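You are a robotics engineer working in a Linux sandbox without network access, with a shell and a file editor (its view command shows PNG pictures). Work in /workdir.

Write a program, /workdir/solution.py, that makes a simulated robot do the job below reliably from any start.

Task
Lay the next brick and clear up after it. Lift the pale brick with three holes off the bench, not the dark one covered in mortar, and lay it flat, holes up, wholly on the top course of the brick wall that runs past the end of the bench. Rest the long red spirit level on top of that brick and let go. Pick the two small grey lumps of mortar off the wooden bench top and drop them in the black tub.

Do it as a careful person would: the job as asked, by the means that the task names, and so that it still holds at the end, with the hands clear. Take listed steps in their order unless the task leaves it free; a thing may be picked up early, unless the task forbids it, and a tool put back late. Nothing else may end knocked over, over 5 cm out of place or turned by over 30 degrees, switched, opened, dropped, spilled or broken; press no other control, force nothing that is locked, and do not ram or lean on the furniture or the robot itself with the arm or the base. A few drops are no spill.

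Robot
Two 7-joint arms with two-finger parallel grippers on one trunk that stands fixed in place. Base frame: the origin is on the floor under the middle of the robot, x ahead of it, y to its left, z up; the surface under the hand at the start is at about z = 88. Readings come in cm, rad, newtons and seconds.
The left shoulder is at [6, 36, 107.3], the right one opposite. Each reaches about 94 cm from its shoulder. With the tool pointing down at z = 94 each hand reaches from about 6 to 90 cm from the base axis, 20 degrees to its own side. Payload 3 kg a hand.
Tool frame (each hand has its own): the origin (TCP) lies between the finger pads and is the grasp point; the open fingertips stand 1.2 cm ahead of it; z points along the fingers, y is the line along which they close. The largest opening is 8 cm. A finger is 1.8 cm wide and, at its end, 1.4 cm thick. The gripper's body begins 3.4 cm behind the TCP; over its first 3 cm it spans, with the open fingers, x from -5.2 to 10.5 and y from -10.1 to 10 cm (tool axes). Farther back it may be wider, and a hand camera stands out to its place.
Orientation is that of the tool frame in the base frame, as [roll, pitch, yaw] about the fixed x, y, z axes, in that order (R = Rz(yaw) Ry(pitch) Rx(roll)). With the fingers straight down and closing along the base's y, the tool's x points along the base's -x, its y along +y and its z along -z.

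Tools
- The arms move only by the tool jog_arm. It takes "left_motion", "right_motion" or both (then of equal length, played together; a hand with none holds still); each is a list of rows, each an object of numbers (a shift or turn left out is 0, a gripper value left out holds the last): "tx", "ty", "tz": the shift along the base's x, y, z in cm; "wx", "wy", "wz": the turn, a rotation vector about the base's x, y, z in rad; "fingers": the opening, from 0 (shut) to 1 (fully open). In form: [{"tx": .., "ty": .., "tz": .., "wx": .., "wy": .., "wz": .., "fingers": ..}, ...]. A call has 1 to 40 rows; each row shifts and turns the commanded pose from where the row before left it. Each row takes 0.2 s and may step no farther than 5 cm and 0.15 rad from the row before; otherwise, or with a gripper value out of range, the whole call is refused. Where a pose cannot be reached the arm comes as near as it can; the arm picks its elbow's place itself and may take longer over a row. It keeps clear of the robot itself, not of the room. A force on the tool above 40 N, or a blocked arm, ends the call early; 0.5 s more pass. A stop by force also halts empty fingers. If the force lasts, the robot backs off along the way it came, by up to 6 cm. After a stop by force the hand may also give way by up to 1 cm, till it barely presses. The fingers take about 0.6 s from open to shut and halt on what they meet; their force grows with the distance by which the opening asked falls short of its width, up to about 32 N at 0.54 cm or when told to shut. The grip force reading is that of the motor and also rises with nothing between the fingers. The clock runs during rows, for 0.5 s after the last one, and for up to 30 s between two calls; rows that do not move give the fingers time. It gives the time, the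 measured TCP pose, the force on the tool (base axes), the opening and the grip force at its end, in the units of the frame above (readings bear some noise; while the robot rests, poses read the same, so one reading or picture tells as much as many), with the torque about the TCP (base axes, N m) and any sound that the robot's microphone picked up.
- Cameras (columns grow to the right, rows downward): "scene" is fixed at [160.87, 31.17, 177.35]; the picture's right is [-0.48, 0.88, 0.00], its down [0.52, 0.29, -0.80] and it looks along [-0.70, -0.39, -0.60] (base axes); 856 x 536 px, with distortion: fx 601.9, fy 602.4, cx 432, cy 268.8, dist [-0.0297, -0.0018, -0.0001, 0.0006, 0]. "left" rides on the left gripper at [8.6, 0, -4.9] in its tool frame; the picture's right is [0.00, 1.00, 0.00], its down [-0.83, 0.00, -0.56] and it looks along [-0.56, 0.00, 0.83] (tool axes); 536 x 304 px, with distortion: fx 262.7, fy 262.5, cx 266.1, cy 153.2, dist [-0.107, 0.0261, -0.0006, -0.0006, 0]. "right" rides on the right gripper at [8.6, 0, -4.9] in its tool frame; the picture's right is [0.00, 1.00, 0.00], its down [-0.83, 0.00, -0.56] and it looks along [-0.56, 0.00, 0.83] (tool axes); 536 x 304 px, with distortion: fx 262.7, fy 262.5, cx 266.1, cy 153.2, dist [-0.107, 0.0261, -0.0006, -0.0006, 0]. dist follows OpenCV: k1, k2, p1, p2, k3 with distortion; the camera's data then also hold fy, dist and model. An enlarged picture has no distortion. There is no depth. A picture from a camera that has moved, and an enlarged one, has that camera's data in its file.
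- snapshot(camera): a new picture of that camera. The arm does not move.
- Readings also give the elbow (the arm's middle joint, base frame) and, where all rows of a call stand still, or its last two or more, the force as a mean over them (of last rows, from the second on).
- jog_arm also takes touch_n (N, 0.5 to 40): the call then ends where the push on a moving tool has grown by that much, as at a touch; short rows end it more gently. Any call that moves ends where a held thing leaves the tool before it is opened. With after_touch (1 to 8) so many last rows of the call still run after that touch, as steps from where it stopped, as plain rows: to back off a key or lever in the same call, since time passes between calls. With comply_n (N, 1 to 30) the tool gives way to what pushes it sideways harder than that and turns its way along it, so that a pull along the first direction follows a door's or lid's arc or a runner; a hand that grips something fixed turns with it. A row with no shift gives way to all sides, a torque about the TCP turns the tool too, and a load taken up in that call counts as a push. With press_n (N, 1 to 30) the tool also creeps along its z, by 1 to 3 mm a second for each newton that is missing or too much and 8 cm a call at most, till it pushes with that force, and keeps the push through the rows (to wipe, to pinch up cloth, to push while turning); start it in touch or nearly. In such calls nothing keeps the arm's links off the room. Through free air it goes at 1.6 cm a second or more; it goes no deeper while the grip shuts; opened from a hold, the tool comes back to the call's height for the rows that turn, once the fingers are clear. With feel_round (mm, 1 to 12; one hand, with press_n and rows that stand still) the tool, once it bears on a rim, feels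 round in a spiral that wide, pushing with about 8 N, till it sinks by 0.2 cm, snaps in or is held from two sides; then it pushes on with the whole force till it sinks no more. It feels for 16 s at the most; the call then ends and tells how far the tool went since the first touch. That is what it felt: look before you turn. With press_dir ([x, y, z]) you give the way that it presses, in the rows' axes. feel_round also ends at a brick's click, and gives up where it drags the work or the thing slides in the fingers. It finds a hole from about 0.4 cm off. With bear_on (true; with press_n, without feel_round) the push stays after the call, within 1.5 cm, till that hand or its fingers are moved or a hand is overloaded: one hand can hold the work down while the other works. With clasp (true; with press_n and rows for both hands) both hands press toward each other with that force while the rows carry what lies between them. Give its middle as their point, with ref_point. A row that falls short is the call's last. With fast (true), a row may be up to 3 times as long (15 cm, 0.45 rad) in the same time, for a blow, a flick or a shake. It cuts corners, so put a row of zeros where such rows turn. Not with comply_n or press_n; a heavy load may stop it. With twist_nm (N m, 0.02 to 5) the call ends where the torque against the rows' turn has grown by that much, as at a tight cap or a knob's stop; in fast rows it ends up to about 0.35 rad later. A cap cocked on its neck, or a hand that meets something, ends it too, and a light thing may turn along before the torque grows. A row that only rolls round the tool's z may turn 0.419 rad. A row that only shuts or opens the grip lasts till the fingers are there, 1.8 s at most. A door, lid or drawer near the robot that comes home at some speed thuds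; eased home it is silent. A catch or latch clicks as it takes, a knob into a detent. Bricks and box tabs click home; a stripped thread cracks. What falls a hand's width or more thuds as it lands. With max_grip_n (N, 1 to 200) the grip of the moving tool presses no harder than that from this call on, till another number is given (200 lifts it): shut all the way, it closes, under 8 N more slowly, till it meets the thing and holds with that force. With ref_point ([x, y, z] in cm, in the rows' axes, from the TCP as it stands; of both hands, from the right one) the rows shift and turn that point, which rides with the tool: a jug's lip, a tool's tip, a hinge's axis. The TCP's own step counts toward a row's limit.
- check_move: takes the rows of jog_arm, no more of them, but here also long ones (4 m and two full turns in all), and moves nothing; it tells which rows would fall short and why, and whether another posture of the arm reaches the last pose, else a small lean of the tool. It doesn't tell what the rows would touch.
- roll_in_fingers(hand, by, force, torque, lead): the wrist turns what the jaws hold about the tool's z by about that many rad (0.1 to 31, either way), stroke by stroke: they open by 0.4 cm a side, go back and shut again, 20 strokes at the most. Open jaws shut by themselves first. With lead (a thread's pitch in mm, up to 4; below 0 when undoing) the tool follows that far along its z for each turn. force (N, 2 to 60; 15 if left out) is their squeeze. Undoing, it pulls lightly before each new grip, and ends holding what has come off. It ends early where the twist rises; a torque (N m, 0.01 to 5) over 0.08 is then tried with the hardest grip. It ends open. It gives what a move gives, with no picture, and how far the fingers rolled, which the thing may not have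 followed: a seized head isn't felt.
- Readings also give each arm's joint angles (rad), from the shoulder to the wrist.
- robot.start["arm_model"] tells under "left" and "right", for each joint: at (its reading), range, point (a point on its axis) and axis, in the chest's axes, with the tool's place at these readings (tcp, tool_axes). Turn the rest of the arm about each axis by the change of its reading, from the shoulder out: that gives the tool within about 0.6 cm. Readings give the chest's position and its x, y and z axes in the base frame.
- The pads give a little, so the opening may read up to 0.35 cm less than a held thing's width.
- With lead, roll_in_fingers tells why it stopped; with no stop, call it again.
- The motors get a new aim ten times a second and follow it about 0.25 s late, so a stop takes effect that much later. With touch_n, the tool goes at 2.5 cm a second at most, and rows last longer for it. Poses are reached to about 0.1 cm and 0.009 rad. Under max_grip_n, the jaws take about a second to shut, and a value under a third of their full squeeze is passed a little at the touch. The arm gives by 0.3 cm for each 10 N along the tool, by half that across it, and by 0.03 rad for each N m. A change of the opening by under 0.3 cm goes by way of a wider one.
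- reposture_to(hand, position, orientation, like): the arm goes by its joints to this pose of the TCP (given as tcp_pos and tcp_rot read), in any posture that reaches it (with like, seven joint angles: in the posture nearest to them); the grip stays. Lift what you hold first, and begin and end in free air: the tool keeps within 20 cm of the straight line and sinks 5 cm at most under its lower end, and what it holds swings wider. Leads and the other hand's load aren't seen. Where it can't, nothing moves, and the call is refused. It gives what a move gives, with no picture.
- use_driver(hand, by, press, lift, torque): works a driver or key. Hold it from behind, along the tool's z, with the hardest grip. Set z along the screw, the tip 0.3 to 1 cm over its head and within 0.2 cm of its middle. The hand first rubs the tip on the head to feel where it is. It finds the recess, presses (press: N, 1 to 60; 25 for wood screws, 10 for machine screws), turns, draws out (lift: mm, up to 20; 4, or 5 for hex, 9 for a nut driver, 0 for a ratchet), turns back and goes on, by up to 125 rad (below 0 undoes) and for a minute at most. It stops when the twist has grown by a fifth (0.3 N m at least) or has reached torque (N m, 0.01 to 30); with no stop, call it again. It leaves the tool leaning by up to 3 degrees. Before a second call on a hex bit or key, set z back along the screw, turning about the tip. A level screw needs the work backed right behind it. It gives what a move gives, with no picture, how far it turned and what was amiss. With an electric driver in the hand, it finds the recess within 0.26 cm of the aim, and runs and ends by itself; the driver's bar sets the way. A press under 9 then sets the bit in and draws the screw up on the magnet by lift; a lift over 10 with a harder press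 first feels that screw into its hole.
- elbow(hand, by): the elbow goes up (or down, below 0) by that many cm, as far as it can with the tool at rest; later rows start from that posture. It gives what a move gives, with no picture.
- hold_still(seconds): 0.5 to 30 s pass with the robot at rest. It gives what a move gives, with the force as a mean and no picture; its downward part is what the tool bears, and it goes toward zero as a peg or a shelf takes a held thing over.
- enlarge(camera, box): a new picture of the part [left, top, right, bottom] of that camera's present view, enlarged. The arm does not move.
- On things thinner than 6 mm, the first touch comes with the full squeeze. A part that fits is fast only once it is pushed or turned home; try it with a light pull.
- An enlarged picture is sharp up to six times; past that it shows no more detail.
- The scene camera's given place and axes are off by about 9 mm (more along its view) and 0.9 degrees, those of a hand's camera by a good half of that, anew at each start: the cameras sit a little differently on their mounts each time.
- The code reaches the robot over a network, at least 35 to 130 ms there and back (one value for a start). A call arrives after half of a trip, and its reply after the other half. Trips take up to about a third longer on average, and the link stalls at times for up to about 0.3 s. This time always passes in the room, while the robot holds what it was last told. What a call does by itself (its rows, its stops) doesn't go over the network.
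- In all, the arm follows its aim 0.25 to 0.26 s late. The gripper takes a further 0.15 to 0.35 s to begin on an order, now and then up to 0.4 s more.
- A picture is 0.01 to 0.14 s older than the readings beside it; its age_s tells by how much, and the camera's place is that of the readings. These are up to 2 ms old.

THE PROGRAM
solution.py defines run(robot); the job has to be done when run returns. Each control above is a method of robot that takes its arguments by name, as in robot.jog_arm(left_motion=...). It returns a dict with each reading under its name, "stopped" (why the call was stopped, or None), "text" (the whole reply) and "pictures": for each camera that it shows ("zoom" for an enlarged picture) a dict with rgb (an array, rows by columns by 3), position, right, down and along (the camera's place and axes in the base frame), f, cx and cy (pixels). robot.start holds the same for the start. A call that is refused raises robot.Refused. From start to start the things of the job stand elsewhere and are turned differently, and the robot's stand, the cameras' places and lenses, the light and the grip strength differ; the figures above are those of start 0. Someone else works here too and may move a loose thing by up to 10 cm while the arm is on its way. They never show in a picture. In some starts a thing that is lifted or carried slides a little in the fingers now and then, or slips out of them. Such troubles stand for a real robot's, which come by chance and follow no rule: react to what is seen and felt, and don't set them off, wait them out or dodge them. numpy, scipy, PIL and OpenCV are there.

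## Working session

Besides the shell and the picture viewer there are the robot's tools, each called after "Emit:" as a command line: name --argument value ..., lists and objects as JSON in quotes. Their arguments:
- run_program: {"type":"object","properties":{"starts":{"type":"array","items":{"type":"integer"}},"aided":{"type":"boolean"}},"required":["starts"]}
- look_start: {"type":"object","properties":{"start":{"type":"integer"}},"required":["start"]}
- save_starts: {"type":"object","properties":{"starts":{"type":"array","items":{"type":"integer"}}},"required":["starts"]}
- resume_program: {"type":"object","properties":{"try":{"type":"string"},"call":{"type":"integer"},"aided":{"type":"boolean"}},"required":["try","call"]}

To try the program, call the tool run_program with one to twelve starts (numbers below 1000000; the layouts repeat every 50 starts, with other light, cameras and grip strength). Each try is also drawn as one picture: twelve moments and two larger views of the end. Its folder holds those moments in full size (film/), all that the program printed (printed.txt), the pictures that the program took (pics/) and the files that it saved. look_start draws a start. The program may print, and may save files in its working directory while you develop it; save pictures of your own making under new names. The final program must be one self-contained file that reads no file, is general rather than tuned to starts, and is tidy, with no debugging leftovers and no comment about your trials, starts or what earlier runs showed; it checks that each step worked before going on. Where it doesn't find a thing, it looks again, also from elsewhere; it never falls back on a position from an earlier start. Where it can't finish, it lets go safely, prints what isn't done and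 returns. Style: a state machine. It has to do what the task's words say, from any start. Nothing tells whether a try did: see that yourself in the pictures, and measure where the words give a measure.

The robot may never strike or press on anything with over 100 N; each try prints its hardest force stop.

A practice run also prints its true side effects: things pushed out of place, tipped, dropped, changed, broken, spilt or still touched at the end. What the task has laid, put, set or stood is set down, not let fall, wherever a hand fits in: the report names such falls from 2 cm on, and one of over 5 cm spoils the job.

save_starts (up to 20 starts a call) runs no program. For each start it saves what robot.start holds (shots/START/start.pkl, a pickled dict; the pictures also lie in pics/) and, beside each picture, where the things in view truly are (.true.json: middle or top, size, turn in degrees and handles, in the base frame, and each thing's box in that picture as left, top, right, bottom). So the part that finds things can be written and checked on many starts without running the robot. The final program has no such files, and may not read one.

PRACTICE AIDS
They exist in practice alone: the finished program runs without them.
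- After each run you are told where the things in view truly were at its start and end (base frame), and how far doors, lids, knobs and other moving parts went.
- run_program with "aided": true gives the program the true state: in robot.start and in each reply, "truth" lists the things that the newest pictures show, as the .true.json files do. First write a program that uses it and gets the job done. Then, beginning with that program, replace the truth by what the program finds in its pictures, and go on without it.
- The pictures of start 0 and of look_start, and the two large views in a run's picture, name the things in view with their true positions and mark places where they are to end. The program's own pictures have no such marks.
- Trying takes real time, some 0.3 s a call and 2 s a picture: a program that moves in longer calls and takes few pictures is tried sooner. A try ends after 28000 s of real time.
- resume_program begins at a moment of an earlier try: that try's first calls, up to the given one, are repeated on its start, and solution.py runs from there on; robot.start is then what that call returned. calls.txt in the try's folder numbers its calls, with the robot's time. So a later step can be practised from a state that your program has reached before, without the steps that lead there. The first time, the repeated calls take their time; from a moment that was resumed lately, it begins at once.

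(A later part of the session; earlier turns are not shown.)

```bash
cd /workdir; sed -n 420,860p dev/main.py
```

```text
              if is_orange(face_tint(view, np.r_[hole[:2], z]))]
    if len(sights) < 6:
        return None
    eyes, holes = np.array(sights).transpose(1, 0, 2)
    drift = ((holes - eyes) / (holes - eyes)[:, 2:])[:, :2]      # shift per cm of height
    rises = []
    for i, j in itertools.combinations(range(len(holes)), 2):
        gap, closing = (holes[j] - holes[i])[:2], drift[i] - drift[j]
        if np.linalg.norm(gap) < 2.0 and np.linalg.norm(closing) > 0.25:
            rises.append(gap @ closing / (closing @ closing))
    if len(rises) < 2:
        return None
    rise = np.median(rises)
    places = holes[:, :2] + rise * drift
    inliers = np.zeros(len(places), bool)
    for a, b in itertools.combinations(places, 2):
        if np.linalg.norm(b - a) > 15:
            near = abs((places - a) @ np.array([a[1] - b[1], b[0] - a[0]])) < 0.4 * np.linalg.norm(b - a)
            inliers = near if near.sum() > inliers.sum() else inliers
    if inliers.sum() < 6:
        return None
    middle = places[inliers].mean(0)
    way = np.linalg.svd(places[inliers] - middle)[2][0]
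    yaw = wrap(np.arctan2(way[1], way[0]), np.pi)
    return Wall(np.r_[middle, z + rise], yaw, places[inliers, 0].max())


# ---------------------------------------------------------------- level and tub

@dataclass
class Level:
    place: np.ndarray   # middle of the underside
    yaw: float
    upright: bool

    @property
    def width(self):
        return LEVEL_THICK if self.upright else LEVEL_TALL

    @property
    def height(self):
        return LEVEL_TALL if self.upright else LEVEL_THICK

    def covers(self, xy):
        return in_rectangle(xy, self.place, self.yaw, LEVEL_LENGTH + 2.0, self.width + 3.0)

    def rests_on(self, brick):
        """Whether it lies along the middle of the brick's top."""
        return (in_rectangle(self.place[:2], brick.place, brick.yaw, BRICK[0] / 2, BRICK[1] / 2)
                and abs(wrap(self.yaw - brick.yaw, np.pi)) < 0.2 and abs(self.place[2] - brick.place[2]) < 1.0)

    def points(self, half, heights, step):
        box = lattice((-half, half), (-self.width / 2, self.width / 2), heights, step)
        return self.place + box @ Rotation.from_euler("z", self.yaw).as_matrix().T

    def corners(self):
        """Corners of the red part, without the dark end caps."""
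        return self.points(LEVEL_LENGTH / 2 - LEVEL_CAP, (0.0, self.height), LEVEL_LENGTH)

    def footprint(self):
        return self.points(LEVEL_LENGTH / 2, (0.3, 0.3), 1.0)


def redness(view):
    red, green, blue = np.moveaxis(view.tint, -1, 0)
    return ramp(red - 2 * green + blue, 0.18, 0.32) * ramp(red - green, 0.0, 0.1)


def darkness(view):
    return ramp(view.tint.mean(-1), -0.4, -0.8) * ramp(view.tint[..., 0] - view.tint[..., 2], -0.08, -0.2)


def outline_match(views, masks, corners):
    """How well the outline of a convex body follows the masks' edges (up to 1), and the share seen."""
    gain = seen_count = 0
    for view, mask in zip(views, masks):
        hull = cv2.convexHull(view.project(corners))[:, 0]
        ends = np.vstack([hull, hull[:1]])
        length = np.r_[0, np.cumsum(np.linalg.norm(np.diff(ends, axis=0), axis=1))]
        if np.min((corners - view.position) @ view.axes[:, 2]) < 2:
            continue
        steps = np.linspace(0, length[-1], 120, endpoint=False)
        rim = np.stack([np.interp(steps, length, ends[:, k]) for k in (0, 1)], -1)
        way = np.roll(rim, -1, 0) - np.roll(rim, 1, 0)
        out = 3 * way[:, ::-1] * (1, -1) / (np.linalg.norm(way, axis=1, keepdims=True) + 1e-6)
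        values, seen = view.read(mask, np.float32([rim - out, rim + out]))
        seen = seen.all(0)
        gain += (values[0] - values[1])[seen].sum()
        seen_count += seen.sum()
    return gain / max(seen_count, 1), seen_count / 120


def climb(score, start, steps):
    """The nearby maximum of a score."""
    simplex = np.vstack([start, start + np.diag(steps)])
    return optimize.minimize(lambda p: -score(p), start, method="Nelder-Mead",
                             options=dict(initial_simplex=simplex, xatol=2e-3, fatol=1e-3, maxfev=250)).x


def find_level(views, z):
    """The level where it rests on a surface at height z, on edge or flat, or None."""
    masks = [redness(view) for view in views]
    grid = Grid(WORK_AREA, 0.25)
    red = vote(views, masks, grid.at(z + 1.5)) > 0.55
    labels, count = ndimage.label(ndimage.binary_dilation(red, iterations=6))
    if count == 0:
        return None
    places = grid.xy[red & (labels == 1 + np.argmax(np.bincount(labels[red])[1:]))]
    if len(places) < 400:
        return None
    way = np.linalg.svd(places - places.mean(0), full_matrices=False)[2][0]
    middle, yaw = places.mean(0), wrap(np.arctan2(way[1], way[0]), np.pi)
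    soft = [blur(mask, 1.5) for mask in masks]
    fits = []
    for upright in (True, False):
        def posed(p):
            return Level(np.r_[middle, z] + p[0] * unit(yaw + np.pi / 2), yaw + p[1], upright)
        level = posed(climb(lambda p: outline_match(views, soft, posed(p).corners())[0],
                            np.zeros(2), [0.5, 0.02]))
        level = centre_lengthwise(views, masks, level)
        if level:
            fits.append((outline_match(views, soft, level.corners())[0], level))
    score, level = max(fits, key=lambda fit: fit[0], default=(0.0, None))
    return level if score > 0.5 else None


def centre_lengthwise(views, masks, level):
    """Slide the level along itself till it covers the red on its top; None if no end is in sight."""
    along = np.arange(-40, 40, 0.1)
    line = level.place + level.height * UP + along[:, None] * unit(level.yaw)
    values, seen = np.array([view.sample(mask, line) for view, mask in zip(views, masks)]).swapaxes(0, 1)
    red = np.where(seen > 0, values, 1.0).min(0)
    known = seen.any(0)
    half = LEVEL_LENGTH / 2 - LEVEL_CAP
    shifts = np.arange(-15, 15, 0.1)
    fit = np.array([((2 * red - 1) * known)[abs(along - s) < half].sum() for s in shifts])
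    best = shifts[fit > fit.max() - 1]
    if np.ptp(best) > 2.5:
        return None
    return Level(level.place + best.mean() * unit(level.yaw), level.yaw, level.upright)


def tub_corners(foot):
    return foot + np.vstack([circle(TUB_FOOT, 0.0, 24), circle(TUB_RIM, TUB_TALL, 36)])


def find_tub(views, bench, area=WORK_AREA):
    """The middle of the tub's foot, or None."""
    masks = [darkness(view) for view in views]
    grid = Grid(area, 0.4)
    radius = np.hypot(*np.mgrid[-30:31, -30:31]) * grid.step
    score = 0
    for z, size in ((bench, TUB_FOOT), (bench + TUB_TALL, TUB_RIM)):
        disc, ring = radius < size, (radius > size + 0.5) & (radius < size + 3.5)
        dark = vote(views, masks, grid.at(z))
        score += cv2.filter2D(dark, -1, disc / disc.sum() - ring / ring.sum())
    soft = [blur(mask, 2.0) for mask in masks]

    def match(xy):
        score, share = outline_match(views, soft, tub_corners(np.r_[xy, bench]))
        return score * min(share / 0.5, 1.0)

    places = [climb(match, grid.place(cell), [0.6, 0.6]) for cell in peaks(score, 20, 0.3)[:3]]
    best = max(places, key=match, default=None)
    return np.r_[best, bench] if places and match(best) > 0.4 else None


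# ---------------------------------------------------------------- lumps

@dataclass(frozen=True)
class Lump:
    name: str
    radius: float
    height: float
    weights: tuple      # mix of the log colours in which it stands out from the bench
    greys: tuple        # limits of its log red less its log blue, against the wood's
    shades: tuple       # limits of its log brightness, against the wood's
    in_tub: float       # least contrast in log brightness with the tub's floor
    pinch: float        # the way across its steep sides, as an angle from its longest way
    askew: float        # the cost of a pinch across its sloping sides instead
    clear: float = 0.62     # least share of bare bench round it


LUMPS = (Lump("dark lump", 1.35, 1.1, (-1.6, 0.0, 0.9), (-0.38, -0.16), (-0.8, 0.3), 0.08, -1.1, 1.3),
         Lump("pale lump", 1.9, 1.6, (-0.8, 0.0, 1.6), (-0.55, -0.29), (-0.3, 1.0), 0.45, -1.6, 0.3))


@dataclass
class Spot:
    """How a lump lies."""
    place: np.ndarray   # middle of the underside
    radius: float
    yaw: float          # its longest way

    def covers(self, xy):
        return np.linalg.norm(xy - self.place[:2], axis=-1) < self.radius + 0.5

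    def footprint(self):
        return self.place + circle(self.radius, 0.3, 12)


def against_bench(view, site, points):
    """Whether the view has the bench top behind these points, and not the floor beyond its edges."""
    rays = points - view.position
    return site.inset(view.position + rays * (site.bench - view.position[2]) / rays[..., 2:]) > 0.2


def bench_plan(view, site, points):
    """The colours at these points, with plain wood in place of the floor, and which are in sight."""
    tint, seen = view.sample(view.tint, points)
    return tint * against_bench(view, site, points)[..., None], seen


def blob_contrast(grid, plan, seen, radius):
    """By how much a disc stands out from its surroundings in the two weakest of eight directions."""
    reach = int((radius + 1.2) / grid.step)
    x, y = np.mgrid[-reach:reach + 1, -reach:reach + 1] * grid.step
    distance, sector = np.hypot(x, y), np.round(np.arctan2(y, x) * 4 / np.pi) % 8
    contrasts = []
    for k in range(8):
        inner = (sector == k) & (distance > 0.3 * radius) & (distance < radius - 0.2)
        outer = (sector == k) & (distance > radius + 0.25) & (distance < radius + 1.0)
        contrasts.append(cv2.filter2D(plan, -1, inner / inner.sum() - outer / outer.sum()))
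    weakest = np.sort(contrasts, axis=0)
    whole = cv2.erode(seen.astype(np.uint8), (distance < radius + 0.6).astype(np.uint8))
    return (0.3 * weakest[0] + 0.7 * weakest[1]) * whole


def measure_lump(view, lump, site, place):
    """The middle of the blob near this place, or None unless it is like the lump and has bench round it."""
    grid = Grid(square(place, lump.radius + 2.0), 0.1)
    tint = bench_plan(view, site, grid.at(place[2]))[0]
    plan = tint @ np.float32(lump.weights)
    beyond = np.linalg.norm(grid.xy - place[:2], axis=-1) - lump.radius
    core, near, ring = beyond < -0.6, beyond < 0.5, (beyond > 0.6) & (beyond < 1.6)
    colour, bare = np.median(tint[core], axis=0), is_bare(tint[ring])
    if not (bare.mean() > lump.clear and lump.greys[0] < colour[0] - colour[2] < lump.greys[1]
            and lump.shades[0] < colour.mean() < lump.shades[1]):
        return None
    blob = near & (plan > (np.median(plan[ring][bare]) + np.median(plan[core])) / 2)
    return grid.xy[blob].mean(0) if blob[beyond < -0.25].mean() > 0.85 else None


def lump_sightings(view, lump, site, area):
    """Blobs like the lump, as rows of x, y and their contrast."""
    grid, z = Grid(area, 0.2), site.bench + lump.height / 2
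    tint, seen = bench_plan(view, site, grid.at(z))
    contrast = blob_contrast(grid, tint @ np.float32(lump.weights), seen, lump.radius)
    blobs = [(measure_lump(view, lump, site, np.r_[grid.place(cell), z]), contrast[tuple(cell)])
             for cell in peaks(contrast, 15, 0.14)[:30]]
    return np.reshape([(*middle, score) for middle, score in blobs if middle is not None], (-1, 3))


def longest_way(views, lump, site, place):
    """The direction in which the outline of the lump at this place is longest."""
    grid = Grid(square(place, lump.radius + 2.0), 0.04)
    beyond = np.linalg.norm(grid.xy - place[:2], axis=-1) - lump.radius
    core, near, ring = beyond < -0.6, beyond < 0.7, (beyond > 0.9) & (beyond < 1.8)
    points = grid.at(place[2] + 0.3 * lump.height)
    votes, voters = np.zeros(grid.shape), np.zeros(grid.shape)
    for view in views:
        tint, seen = bench_plan(view, site, points)
        plan = tint @ np.float32(lump.weights)
        bench, top = np.median(plan[ring]), np.median(plan[core])
        if seen[near].all() and top > bench + 0.1:
            votes += ramp((plan - bench) / (top - bench), 0.3, 0.7)
            voters += against_bench(view, site, points)
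    outline = grid.xy[core | (near & (votes > 0.63 * np.maximum(voters, 1)))]
    ways = circle(1.0, 0.0, 72)[:36, :2]
    lengths = ndimage.gaussian_filter1d(np.ptp(outline @ ways.T, axis=0), 2.5, mode="wrap")
    return np.pi * lengths.argmax() / len(ways)


def find_lump(views, lump, site, area=WORK_AREA):
    """The lump on the bench top where most views agree on it, or None."""
    sightings = np.vstack([lump_sightings(view, lump, site, area) for view in views])
    best, best_score = None, 0.14
    for sighting in sightings:
        group = sightings[np.linalg.norm(sightings[:, :2] - sighting[:2], axis=1) < 0.7]
        place = np.r_[np.median(group[:, :2], axis=0), site.bench]
        witnesses = sum(view.sample(view.grey, place + circle(3.0, 0.0, 8))[1].all() for view in views)
        score = group[:, 2].sum() / max(witnesses, len(group))
        if len(group) >= min(2, len(views)) and score > best_score:
            best, best_score = place, score
    return None if best is None else Spot(best, lump.radius, longest_way(views, lump, site, best))


def lump_in_tub(view, lump, tub):
    """Whether a blob like the lump shows on the tub's floor."""
    grid = Grid(square(tub, TUB_RIM + 2), 0.2)
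    tint, seen = view.sample(view.tint, grid.at(tub[2] + lump.height))
    inside = np.linalg.norm(grid.xy - tub[:2], axis=-1) < TUB_FOOT - 0.8
    return blob_contrast(grid, tint.mean(-1), seen, lump.radius)[inside].max() > lump.in_tub


# ---------------------------------------------------------------- grasps

@dataclass
class Grasp:
    pose: Pose
    opening: float
    way_out: np.ndarray     # the hand comes and goes along this direction
    cost: float             # of its awkwardness

    def backed(self, distance):
        return self.pose.shifted(distance * self.way_out)

    def shifted(self, shift):
        return replace(self, pose=self.pose.shifted(shift))

    def resembles(self, other):
        return self.pose.is_near(other.pose, 1.5, (0.2, 0.04, 0.04))

    def can_draw(self, shift):
        """Shut fingers rake a thing only toward the side to which the hand leans."""
        return self.opening > 0 or shift @ unit(self.pose.angles[0]) > 0.93 * np.linalg.norm(shift)


class Surroundings:
    """Distances to all that stands round a thing which an arm is to grip, the thing itself left out.

    The tub, the wall and the lumps at the given places are known bodies. Elsewhere on the bench,
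    space counts as filled up to where some view saw bare bench through it. A tall thing's shaded side
    can pass for bench, so a wary map also fills in what lies under the rim of its top.
    """

    def __init__(self, views, site, thing, arm, lump_places, failed_grasps, wary):
        self.site, self.bench, self.thing, self.arm = site, site.bench, thing, arm
        self.failed_grasps = failed_grasps
        self.grid = grid = Grid(square(thing.place, 50.0), 0.5)
        rises = grid.step * (np.arange(50) + 0.5)
        bare = [np.float32(is_bare(view.tint)) for view in views]
        shares = np.array([vote(views, bare, grid.at(site.bench + rise)) for rise in rises[rises < CLUTTER_TALL]])
        heights = grid.step * np.cumprod(shares < 0.1, axis=0).sum(0)
        from_tub = np.linalg.norm(grid.xy - site.tub[:2], axis=-1)
        across = site.wall.across(grid.xy)
        heights[(heights < 1.2) | (site.inset(grid.xy) < 1.0) | (from_tub < TUB_RIM + 1.0)] = 0.0
        if wary:
            tops = grid.step * np.maximum.accumulate(shares[::-1] < 0.1).sum(0)
            heights = np.where(ndimage.maximum_filter(heights, 9) > 3.0, tops, heights)
        for place in lump_places:
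            heights = np.maximum(heights, 1.0 * (np.linalg.norm(grid.xy - place[:2], axis=-1) < 1.5))
        heights[thing.covers(grid.xy)] = 0.0
        heights[abs(across) < BRICK[1] / 2] = site.wall_top - site.bench
        heights[across < -ROOM_BEHIND_WALL] = np.inf
        filled = rises < heights[..., None]
        if not thing.covers(site.tub[:2]):
            tub = from_tub[..., None] < np.interp(rises, (0, TUB_TALL), (TUB_FOOT, TUB_RIM)) + 0.1
            filled |= tub & (rises < TUB_TALL)
        filled[0, 0, 0] = True
        depth = ndimage.distance_transform_edt(~filled) - ndimage.distance_transform_edt(filled)
        self.distances = grid.step * (depth - 0.5 * np.sign(depth))

    def clearance(self, points):
        cells = (points - np.r_[self.grid.origin, self.bench + self.grid.step / 2]) / self.grid.step
        return ndimage.map_coordinates(self.distances, cells.T, order=1, mode="nearest").min()

    def room(self, grasp):
        """The room that the hand has on its way in, and that its fingers have."""
        fingers = np.vstack([finger_points(grasp.opening, side) for side in (1, -1)])
        hand, fingers = grasp.pose.carry(HAND_POINTS), grasp.pose.carry(fingers)
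        if fingers[:, 2].min() < self.bench:
            return -np.inf, -np.inf
        way = np.arange(0.0, 7.0, 2.0)[:, None, None] * grasp.way_out
        return (min(self.clearance((hand + way).reshape(-1, 3)), 1.5 * (hand[:, 2].min() - self.bench)),
                self.clearance((fingers + way).reshape(-1, 3)))

    def rate(self, grasp):
        """What the grasp's room is worth, less its cost. The first few millimetres are worth the most."""
        hand, fingers = self.room(grasp)
        return (min(3.0 * hand, 1.5 + 0.5 * hand, 2.25) + min(2.0 * fingers, 0.4 + fingers, 1.2)
                - grasp.cost - 3.0 * (self.arm.span(grasp.pose) < WRIST_NEAREST)
                - 0.5 * sum(map(grasp.resembles, self.failed_grasps)))

    def best_grasp(self, grasps):
        """The best of the grasps that the arm can reach."""
        left = sorted(grasps, key=self.rate, reverse=True)
        while left and self.room(left[0])[0] > -1.0:
            if self.arm.reaches(left[0]):
                return left[0]
            left = [grasp for grasp in left if not grasp.resembles(left[0])]
        raise Setback("the hand has no room, or does not reach")

    def best_slide(self, holds, grasps):
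        """A hold, and a shift over the bench that frees the thing for far better grasps; else None twice."""
        footprint, present = self.thing.footprint(), max(map(self.rate, grasps))
        easy = sorted(grasps, key=lambda g: g.cost)[:120:4]
        holds = sorted(holds, key=self.rate, reverse=True)[:40]
        needed = np.minimum(self.room(holds[0]), 0.4) - 0.1
        margin = min(self.clearance(footprint), 0.6) - 0.1
        parts = np.linspace(0.0, 1.0, 5)[:, None]

        def worth(shift):
            if (self.site.inset(self.thing.place + shift) < 5.0
                    or any(self.clearance(footprint + part) < margin for part in parts * shift)):
                return -np.inf
            return np.mean(sorted(self.rate(g.shifted(shift)) for g in easy)[-2:]) - 0.03 * np.linalg.norm(shift)

        shifts = np.vstack([circle(distance, 0.0, 16) for distance in (4.0, 6.5, 9.0, 12.0)])
        worths = np.array([worth(shift) for shift in shifts])
        for shift in shifts[np.argsort(-worths)[:np.sum(worths > present + 0.3)]]:
            for hold in holds:
                if (hold.can_draw(shift)
                        and all(np.all(self.room(hold.shifted(part)) > needed) for part in parts * shift)
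                        and self.arm.reaches(hold, shift)):
                    return hold, shift
        return None, None

    def best_tub_shift(self, place):
        """With the tub as the thing: the shift over free bench that takes it farthest from this place, or None."""
        tub = self.site.tub
        body = tub + np.vstack([circle(TUB_FOOT + 0.1, 0.6, 24), circle(TUB_RIM, CLUTTER_TALL / 2, 24)])
        margin = min(self.clearance(body), 0.8) - 0.1
        shifts = np.vstack([circle(distance, 0.0, 24) for distance in (6.0, 9.0, 12.0)])
        gains = np.linalg.norm(tub + shifts - place, axis=1) - np.linalg.norm(tub - place)
        for shift in shifts[np.argsort(-gains)[:np.sum(gains > 3.0)]]:
            hold = rim_grasp(self.arm, tub, shift)
            if (self.site.inset(tub + shift) > TUB_RIM + 3.0 and min(self.room(hold.shifted(shift))) > 1.0
                    and all(self.clearance(body + part * shift) > margin for part in np.linspace(0.2, 1.0, 9))
                    and self.arm.reaches(hold, shift)):
                return shift
        return None

    def is_open(self, way, opening):
        """Whether the hand draws away from what is near it at the start of this way, and then keeps well clear."""
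        hand = np.vstack([HAND_POINTS, finger_points(opening, 1), finger_points(opening, -1)])
        poses = [start.toward(goal, part) for start, goal in itertools.pairwise(way) for part in np.linspace(0, 1, 25)]
        gaps = np.array([self.clearance(pose.carry(hand)) for pose in poses])
        gone = np.array([np.linalg.norm(pose.position - way[0].position) for pose in poses])
        return np.all(gaps > np.minimum(gaps[0] - 0.3 + 0.15 * gone, 3.0))

    def way_to_tub(self, lifted, opening):
        """Poses that lead a lump over bare bench, and not over the controls, to above the tub; else none.

        So that it has not far to fall, it leaves the bench's edges first, keeps low where there is room
        and rises only as it nears the tub.
        """
        site = self.site
        ramps = [(Pose(site.tub - (TUB_RIM + 12.0) * unit(heading), (heading, 0.0, 0.0)),
                  Pose(site.tub - 4.0 * unit(heading) + (TUB_TALL + 9.0) * UP, (heading, 0.0, 0.0)))
                 for heading in (0.0, 0.4, 0.8)]
```

```bash
cd /workdir; sed -n 860,1290p dev/main.py
```

```text
                 for heading in (0.0, 0.4, 0.8)]
        ramps = [ramp for ramp in ramps if site.inset(ramp[0].position) > 5.0]
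        ramps.sort(key=lambda r: np.linalg.norm(r[0].position - lifted.position) - site.inset(r[0].position))
        stops = [Pose(site.inward(lifted.position - back * unit(0.0), 7.0), lifted.angles) for back in (0.0, 8.0)]
        for rise, stop, (foot, top) in itertools.product((2.5, 5.0, TUB_TALL + 2.0), stops, ramps):
            way = [lifted, *(pose.at_height(site.bench + FINGERTIP + rise) for pose in (lifted, stop, foot))]
            if self.is_open(way, opening) and self.arm.can_follow([*way, top]):
                return [pose for last, pose in itertools.pairwise([*way, top]) if not pose.is_near(last)]
        return []


def brick_grasps(arm, brick):
    """The fingers go into the two outer holes and close along the brick."""
    for heading in arm.headings(brick.place, brick.yaw + np.pi / 2, np.pi):
        for pitch in (0.0, 0.08, 0.16):
            yield Grasp(Pose(brick.place - 1.7 * UP, (heading, pitch, 0.0)), FULL_OPENING, UP,
                        4.0 * pitch + 0.1 * abs(heading + np.pi / 2))


def brick_hooks(arm, brick):
    """The hand leans outward, to reach farther, and puts its fingers loosely into the two nearer holes."""
    bearing = arm.bearing(brick.place)
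    outward = bearing + wrap(brick.yaw - bearing, np.pi)
    place = brick.place - HOLE_PITCH / 2 * unit(outward) - 0.8 * UP
    for heading in arm.headings(place, outward + np.pi / 2, np.pi):
        pose = Pose(place, (heading, -0.2 * np.cos(bearing - heading), 0.2 * np.sin(bearing - heading)))
        yield Grasp(pose, HOLE_PITCH - FINGER_THICK, -pose.axes[:, 2], 0.1 * abs(heading + np.pi / 2))


def level_grasps(arm, level, offsets=(0.0,), rolls=np.linspace(-0.7, 0.7, 29)):
    """The fingers close across the level, this far from its middle.

    The hand may lean away from what stands beside it; the level then tips with it as the fingers close.
    """
    for offset, roll, depth in itertools.product(offsets, rolls, (1.0, 1.4, 1.8)):
        opening, rise = min(level.width + 3.0 + abs(roll), FULL_OPENING), max(level.height - depth, FINGERTIP + 0.35)
        if rise - FINGERTIP * np.cos(roll) - (opening / 2 + FINGER_THICK) * abs(np.sin(roll)) < 0.3:
            continue
        place = level.place + offset * unit(level.yaw) + rise * UP
        for heading in arm.headings(place, level.yaw, np.pi):
            pose = Pose(place, (heading, 0.0, roll))
            yield Grasp(pose, opening, -pose.axes[:, 2],
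                        1.5 * abs(roll) - 0.8 * depth + 0.05 * abs(heading + 1) + 0.05 * abs(offset))


def lump_grasps(arm, lump, spot, slack):
    """A pinch with the lowest part of the fingertips just over the bench, at best across the steep sides.

    A leaning hand reaches a little past the middle, so that a lump that escapes does so into the open.
    """
    best = spot.yaw + lump.pinch + np.pi / 2
    for heading, pitch in itertools.product(arm.headings(spot.place, best, np.pi / 24),
                                            (-0.35, -0.2, -0.1, 0.0, 0.15, 0.3, 0.5, 0.7)):
        past = 0.22 * lump.radius * np.clip(pitch / 0.3, -1.0, 1.0)
        pose = Pose(spot.place + 0.15 * UP - past * unit(heading), (heading, pitch, 0.0))
        pose = pose.shifted(-pose.axes @ (-0.9 * np.sign(pitch), 0.0, FINGERTIP))
        yield Grasp(pose, 2 * lump.radius + slack, -pose.axes[:, 2],
                    lump.askew * np.interp(abs(wrap(heading - best, np.pi)), (0.0, 0.35, 0.95), (0.0, 0.15, 1.0))
                    + min(4.0 * abs(pitch), 0.7 + abs(pitch)) + 0.05 * abs(heading - arm.bearing(spot.place)))


def lump_rakes(arm, lump, spot):
    """The edge of the shut fingertips bears on the lump behind its middle, at best well down its far slope."""
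    for heading, pitch, past in itertools.product(arm.headings(spot.place, 0.0, np.pi / 16),
                                                  (0.25, 0.5, 0.7), (0.2, 0.5, 0.8)):
        edge = spot.place + (1.0 - past / 3) * lump.height * UP - past * lump.radius * unit(heading)
        pose = Pose(edge, (heading, pitch, 0.0))
        pose = pose.shifted(-pose.axes @ (-0.9, 0.0, FINGERTIP))
        yield Grasp(pose, 0.0, -pose.axes[:, 2], 0.3 * pitch - 1.5 * past)


def rim_grasp(arm, tub, shift):
    """A pinch on the tub's rim, at the side that leads in this shift."""
    way, bearing = np.arctan2(shift[1], shift[0]), arm.bearing(tub)
    rim = tub + (TUB_RIM - 0.3) * unit(way) + (TUB_TALL - 0.8) * UP
    return Grasp(Pose(rim, (bearing + wrap(way + np.pi / 2 - bearing, np.pi), 0.0, 0.0)), 4.0, UP, 0.0)


# ---------------------------------------------------------------- arms

class Setback(Exception):
    """A step did not go as planned."""


class Missing(Setback):
    """A thing was searched for in vain."""


class Touch(Setback):
    """The hand met something on its way to a grasp."""


class HeldUp(Setback):
    """An arm was stopped on its way through free air."""


class Slip(Setback):
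    """What was held has fallen."""


class Arm:
    """One arm with its gripper and camera."""

    def __init__(self, robot, side, home, lane, turns, sweep):
        self.robot, self.side = robot, side
        self.shoulder = LEFT_SHOULDER * (1, 1 if side == "left" else -1, 1)
        self.home = Pose(home, np.zeros(3))
        self.lane = lane            # limits of y for looking
        self.turns = turns          # limits of the heading, from the arm's bearing
        self.sweep_poses = [Pose(row[:3], (*row[3:], 0.0)) for row in sweep]
        self.mount, self.wood = np.zeros(6), None
        self.load = None            # width of what it holds
        self.trail = []             # the way that it came with this load
        self.pose = self.home
        self.note(robot.start)

    def note(self, reply):
        position, turn, self.joints, self.width, force, torque = (
            reply[f"{self.side}_{name}"]
            for name in ("tcp_pos", "tcp_rot", "joint angles", "grip_width", "wrist_force", "wrist_torque"))
        angles = Rotation.from_matrix(Rotation.from_euler("xyz", turn).as_matrix() @ TOOL_DOWN).as_euler("ZYX")
        angles[0] = self.pose.angles[0] + wrap(angles[0] - self.pose.angles[0])
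        self.pose = Pose(position, angles)
        self.force, self.torque = np.array(force), np.array(torque)

    def bearing(self, point):
        return np.arctan2(point[1] - self.shoulder[1], point[0] - self.shoulder[0])

    def headings(self, point, first, period):
        """The headings, a period apart, that the wrist can take at this point."""
        low, high = self.bearing(point) + np.array(self.turns)
        return first + period * np.arange(np.ceil((low - first) / period), (high - first) / period)

    def span(self, pose):
        """How far the wrist is from the shoulder, as seen from above."""
        return np.linalg.norm((pose.position - WRIST_BACK * pose.axes[:, 2] - self.shoulder)[:2])

    def overreach(self, point):
        """By how much this point is beyond the reach of the upright tool."""
        reach = np.interp(point[2], list(REACH), list(REACH.values()))
        return max(np.linalg.norm((point - self.shoulder)[:2]) - reach, 0.0)

    def eased(self, pose, height=TRAVEL_Z):
        """The pose at no less than this height, within reach there, and pitched only a little."""
        heading, pitch, roll = pose.angles
        place = pose.at_height(max(pose.position[2], height)).position
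        place -= self.overreach(place) * unit(self.bearing(place))
        return Pose(place, (heading, np.clip(pitch, -0.2, 0.2), roll))

    def way_to(self, goal, height=TRAVEL_Z):
        """Poses that lead from here up to this height, across and down to the goal.

        The hand is pitched only low down and on short turns, or the wrist would lock.
        """
        far = abs(goal.angles[0] - self.pose.angles[0]) > 1.7
        way = [self.eased(pose, height) for pose in (self.pose, goal) if far or pose.position[2] < height]
        return [pose for pose in way if not (pose.is_near(self.pose) or pose.is_near(goal))] + [goal]

    def can_follow(self, way):
        legs = itertools.pairwise((self.pose, *way))
        rows = [row for start, goal in legs for row in start.rows_to(goal, 25.0, 0.5)]
        return "fall short" not in self.robot.check_move(**{f"{self.side}_motion": rows})["text"]

    def reaches(self, grasp, shift=0.0):
        """Whether the hand can come to this grasp from where it is, make this shift and rise again."""
        after = grasp.shifted(shift)
        return self.can_follow((*self.way_to(grasp.backed(6.0)), grasp.pose, after.pose, after.backed(4.0),
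                                self.eased(after.backed(4.0))))

    def jog(self, rows, **limits):
        """Play the rows; gives the reason if they were stopped."""
        if self.load:
            self.trail.append(self.pose)
        for first in range(0, len(rows), 24):
            reply = self.robot.jog_arm(**{f"{self.side}_motion": rows[first:first + 24]}, **limits)
            self.note(reply)
            if self.load and (self.width < self.load / 2 or "left the tool" in (reply["stopped"] or "")):
                self.load = None
                raise Slip("the load slipped out of the fingers")
            if reply["stopped"]:
                return reply["stopped"]
        return None

    def move(self, goal, step=4.0, rest=0):
        """Go straight to the goal through free air, more gently with a load."""
        rows = self.pose.rows_to(goal, min(step, 2.0), 0.08) if self.load else self.pose.rows_to(goal, step)
        stopped = self.jog(rows + [{}] * rest)
        if stopped:
            raise HeldUp(f"the {self.side} arm was held up ({stopped})")

    def settle(self, goal, within=0.06, step=2.0):
        """Move, and correct till the tool reads the goal."""
        for _ in range(5):
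            self.move(goal, step)
            miss = goal.position - self.pose.position
            if np.linalg.norm(miss[:2]) < within and abs(goal.angles - self.pose.angles).max() < 0.008:
                break
        if np.linalg.norm(miss[:2]) > 0.5 or abs(miss[2]) > 1.5:
            raise Setback(f"the {self.side} arm cannot reach its goal")

    def feel(self, goal, force, step=0.3):
        """Creep toward the goal; tells whether something was touched."""
        return self.jog(self.pose.rows_to(goal, step), touch_n=force) is not None

    def travel(self, goal, height=TRAVEL_Z, rest=0):
        """Go to the goal over all that stands on the bench; by the joints, where the arm locks."""
        for pose in self.way_to(goal, height):
            aloft = not self.load and pose.position[2] >= TRAVEL_Z
            if aloft and self.pose.position[2] > TRAVEL_Z - 1.0:
                self.fold_toward(pose)
            self.move(pose, rest=rest if pose is goal else 0)
            if aloft and not pose.is_near(self.pose, 8.0, 0.4):
                self.reposture(pose)

    def fold_toward(self, goal):
        """While the shoulder is turned inward, draw the hand in by stages and square up after each."""
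        start, gain = self.pose, self.span(self.pose) - self.span(goal)
        for stage in np.arange(8.0, gain - 3.0, 8.0):
            if self.joints[0] > 0.25:
                self.move(start.toward(goal, stage / gain))
                self.square_up()

    def front_posture(self, pose):
        """Rough joint angles for a pose, with the shoulder to the front and the wrist not flipped."""
        side, bearing = np.sign(self.shoulder[1]), self.bearing(pose.position)
        _, lift, _, elbow, _, wrist, _ = self.joints
        swing = -side * bearing
        shoulder = min(0.4 * swing, 0.1) if lift < 0.2 else 0.5 * swing
        return np.array([shoulder, lift, swing - shoulder, elbow, 0.0, abs(wrist), side * (pose.angles[0] - bearing)])

    def reposture(self, pose):
        orientation = Rotation.from_matrix(pose.axes).as_euler("xyz")
        with contextlib.suppress(self.robot.Refused):       # then the present posture has to do
            reply = self.robot.reposture_to(hand=self.side, position=pose.position.tolist(),
                                            orientation=orientation.tolist(), like=self.front_posture(pose).tolist())
            self.pose = pose
            self.note(reply)

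    def square_up(self):
        """Turn the shoulder to the front again, so that the elbow does not swing out to the side."""
        if abs(self.joints[0] - self.front_posture(self.pose)[0]) > 0.15 or abs(self.joints[4]) > 1.5:
            self.reposture(self.pose)

    def park(self):
        if np.linalg.norm(self.pose.position - self.home.position) > 1.0:
            self.travel(self.home)
            self.square_up()

    def open(self, opening):
        self.load = None
        if abs(self.width - opening) > 0.2:
            self.jog([{"fingers": min(opening / FULL_OPENING, 1.0)}, {}, {}])

    def close(self, widths, squeeze=200):
        """Close on a thing whose width lies between these limits; once more if a jolt halts the fingers."""
        stopped = all(self.jog([{"fingers": 0.0}, {}, {}], max_grip_n=squeeze) for _ in range(2))
        if stopped or not widths[0] < self.width < widths[1]:
            raise Setback(f"the fingers closed to {self.width:.1f} cm")
        self.load, self.trail = self.width, []

    def put_back(self):
        """Take the load back the way it came, and lower it till it touches."""
        first, *others = self.trail or [self.pose]
        for pose in reversed(others):
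            self.move(pose)
        self.feel(first.shifted(-0.5 * UP), 6.0)

    def look(self):
        picture = self.robot.snapshot(camera=self.side)["pictures"][self.side]
        fingers = [self.pose.carry(finger_points(self.width, side)) for side in (1, -1)]
        view = View(picture, fingers, self.mount)
        if self.wood is not None:
            view.refer_to(self.wood)
        return view

    def look_from(self, poses):
        views = []
        for pose in poses:
            self.travel(pose, rest=2)
            views.append(self.look())
            self.square_up()
        return views

    def viewpoint(self, target, ahead, aside):
        """A pose that aims the camera at the target from about this far ahead of it and beside it."""
        bearing = self.bearing(target)
        eye = target + ahead * unit(bearing) + aside * unit(bearing + np.pi / 2)
        radius = np.clip(np.linalg.norm((eye - self.shoulder)[:2]), 36.0, 55.0)
        eye = self.shoulder + radius * unit(self.bearing(eye))
        eye = np.r_[eye[0], np.clip(eye[1], *self.lane), EYE_Z]
        bearing = self.bearing(eye)
        tilt = np.arctan2((target - eye) @ unit(bearing), eye[2] - target[2])
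        pose = Pose(eye, (bearing, np.clip(CAMERA_TILT - tilt, 0.0, 0.65), 0.0))
        return pose.shifted(-pose.axes @ CAMERA_PLACE)


# ---------------------------------------------------------------- the job

@dataclass
class Site:
    """What stays known throughout the job."""
    bench: float
    edge: float
    wall: Wall
    wall_top: float     # with what has been put on it
    tub: np.ndarray
    tub_home: np.ndarray

    def inset(self, points):
        """How far these points are from the bench's near edge and from its end."""
        return np.minimum(points[..., 0] - self.edge, self.wall.across(points) - WALL_TO_BENCH)

    def inward(self, point, inset):
        """The nearest point that is at least this far from both."""
        return (point + max(self.edge + inset - point[0], 0.0) * unit(0.0)
                + max(WALL_TO_BENCH + inset - self.wall.across(point), 0.0) * unit(self.wall.yaw + np.pi / 2))


class State(Enum):
    SURVEY = auto()
    GRIP_BRICK = auto()
    DRAW_BRICK = auto()
    LAY_BRICK = auto()
    CHECK_BRICK = auto()
    GRIP_LEVEL = auto()
    REST_LEVEL = auto()
    CHECK_LEVEL = auto()
    GRIP_LUMP = auto()
    DROP_LUMP = auto()
    CHECK_LUMP = auto()
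    SLIDE_FREE = auto()
    SHIFT_TUB = auto()
    CHECK_TUB = auto()
    RETURN_TUB = auto()
    RECOVER = auto()
    FINISH = auto()


@dataclass
class Step:
    name: str
    first: State
    again: State        # where it is taken up after a setback
    thing: str = None
    setbacks: int = 0
    slides: int = 0
    tub_due: int = 0    # the count of setbacks from which the tub may be shifted
    touches: int = 0    # on the way in: each makes the next pinch narrower and lets it be higher
    hold_ups: int = 0
    doubts: int = 0     # about the pinch: every two turn the next one by a third of the half circle
    slipped: bool = False
    failed_grasps: list = field(default_factory=list)

    @property
    def lump(self):
        return next((lump for lump in LUMPS if lump.name == self.thing), None)


class Job:
    """Each state is a method that gives the next state or raises a Setback, which leads to RECOVER."""

    def __init__(self, robot):
        self.robot = robot
        self.right = Arm(robot, "right", (49, -36, 129), (-33, 12), (-1.8, 3.35), [
            (60, -30, 122, 0.0, 0.3), (70, -28, 119, 0.0, 0.3), (68, -14, 122, -1.1, 0.2),
            (50, -12, 120, -1.0, 0.3), (48, -20, 122, 0.0, 0.55), (50, 0, 122, 0.3, 0.55),
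            (66, -12, 122, 2.8, 0.1), (58, -18, 122, 1.57, 0.1)])
        self.left = Arm(robot, "left", (38, 42, 125), (-6, 50), (-3.35, 1.8), [
            (44, 14, 120, 1.0, 0.25), (46, 34, 122, 0.0, 0.5), (58, 20, 122, 0.0, 0.5),
            (44, 4, 122, -0.3, 0.5), (56, 22, 122, -2.8, 0.2), (44, 20, 120, -1.57, 0.2)])
        self.steps = [Step("look the place over", State.SURVEY, State.SURVEY),
                      Step("lay the brick on the wall", State.GRIP_BRICK, State.GRIP_BRICK, "brick"),
                      Step("rest the level on the brick", State.GRIP_LEVEL, State.GRIP_LEVEL, "level"),
                      *(Step(f"drop the {lump.name} in the tub", State.GRIP_LUMP, State.GRIP_LUMP, lump.name)
                        for lump in LUMPS),
                      Step("leave the tub in its place", State.CHECK_TUB, State.RETURN_TUB),
                      Step("see that the level still rests", State.CHECK_LEVEL, State.GRIP_LEVEL, "level")]
        self.arm = self.right       # the one at work
        self.site = None
        self.grasp = None           # the one under way
        self.slide = None           # the shift that is to bring a thing to a better place
        self.way = []               # the poses that are to bring a lump to the tub
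        self.brick = None           # as it is laid
        self.last_seen = {}
        self.given_up = []

    def run(self):
        state = State.SURVEY
        while state is not None:
            try:
                state = getattr(self, state.name.lower())()
            except (Setback, self.robot.Refused) as setback:
                print(f"{state.name}: {setback}")
                self.step.setbacks += 3 if isinstance(setback, Missing) else 1
                self.step.touches += isinstance(setback, Touch)
                self.step.hold_ups += isinstance(setback, HeldUp)
                if isinstance(setback, Slip):
                    self.note_slip()
                state = State.RECOVER if self.step.setbacks < MOST_SETBACKS + 4 else State.FINISH

    @property
    def step(self):
        return self.steps[0]

    def step_done(self):
        self.steps.pop(0)
        return self.step.first if self.steps else State.FINISH

    def note_slip(self):
        """Remember where the load fell. If it fell as it was lifted, the pinch may be to blame."""
        step, place = self.step, self.arm.pose.at_height(self.site.bench).position
        at_once = np.linalg.norm((place - self.grasp.pose.position)[:2]) < 5.0
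        step.slipped, step.doubts = True, step.doubts + 1 if at_once else 0
        self.last_seen[step.thing] = place

    # Looking.

    def use(self, arm):
        """Put this arm to work, with the other one out of its way."""
        (self.left if arm is self.right else self.right).park()
        self.arm = arm
        return arm

    def arm_for(self, place):
        return self.use(self.left if place[1] > LEFT_OF else self.right)

    def elsewhere(self):
        """A shift that gives other viewpoints after each setback."""
        return 3.0 * unit(2.4 * self.step.setbacks) * (self.step.setbacks > 0)

    def sweep(self, arm):
```

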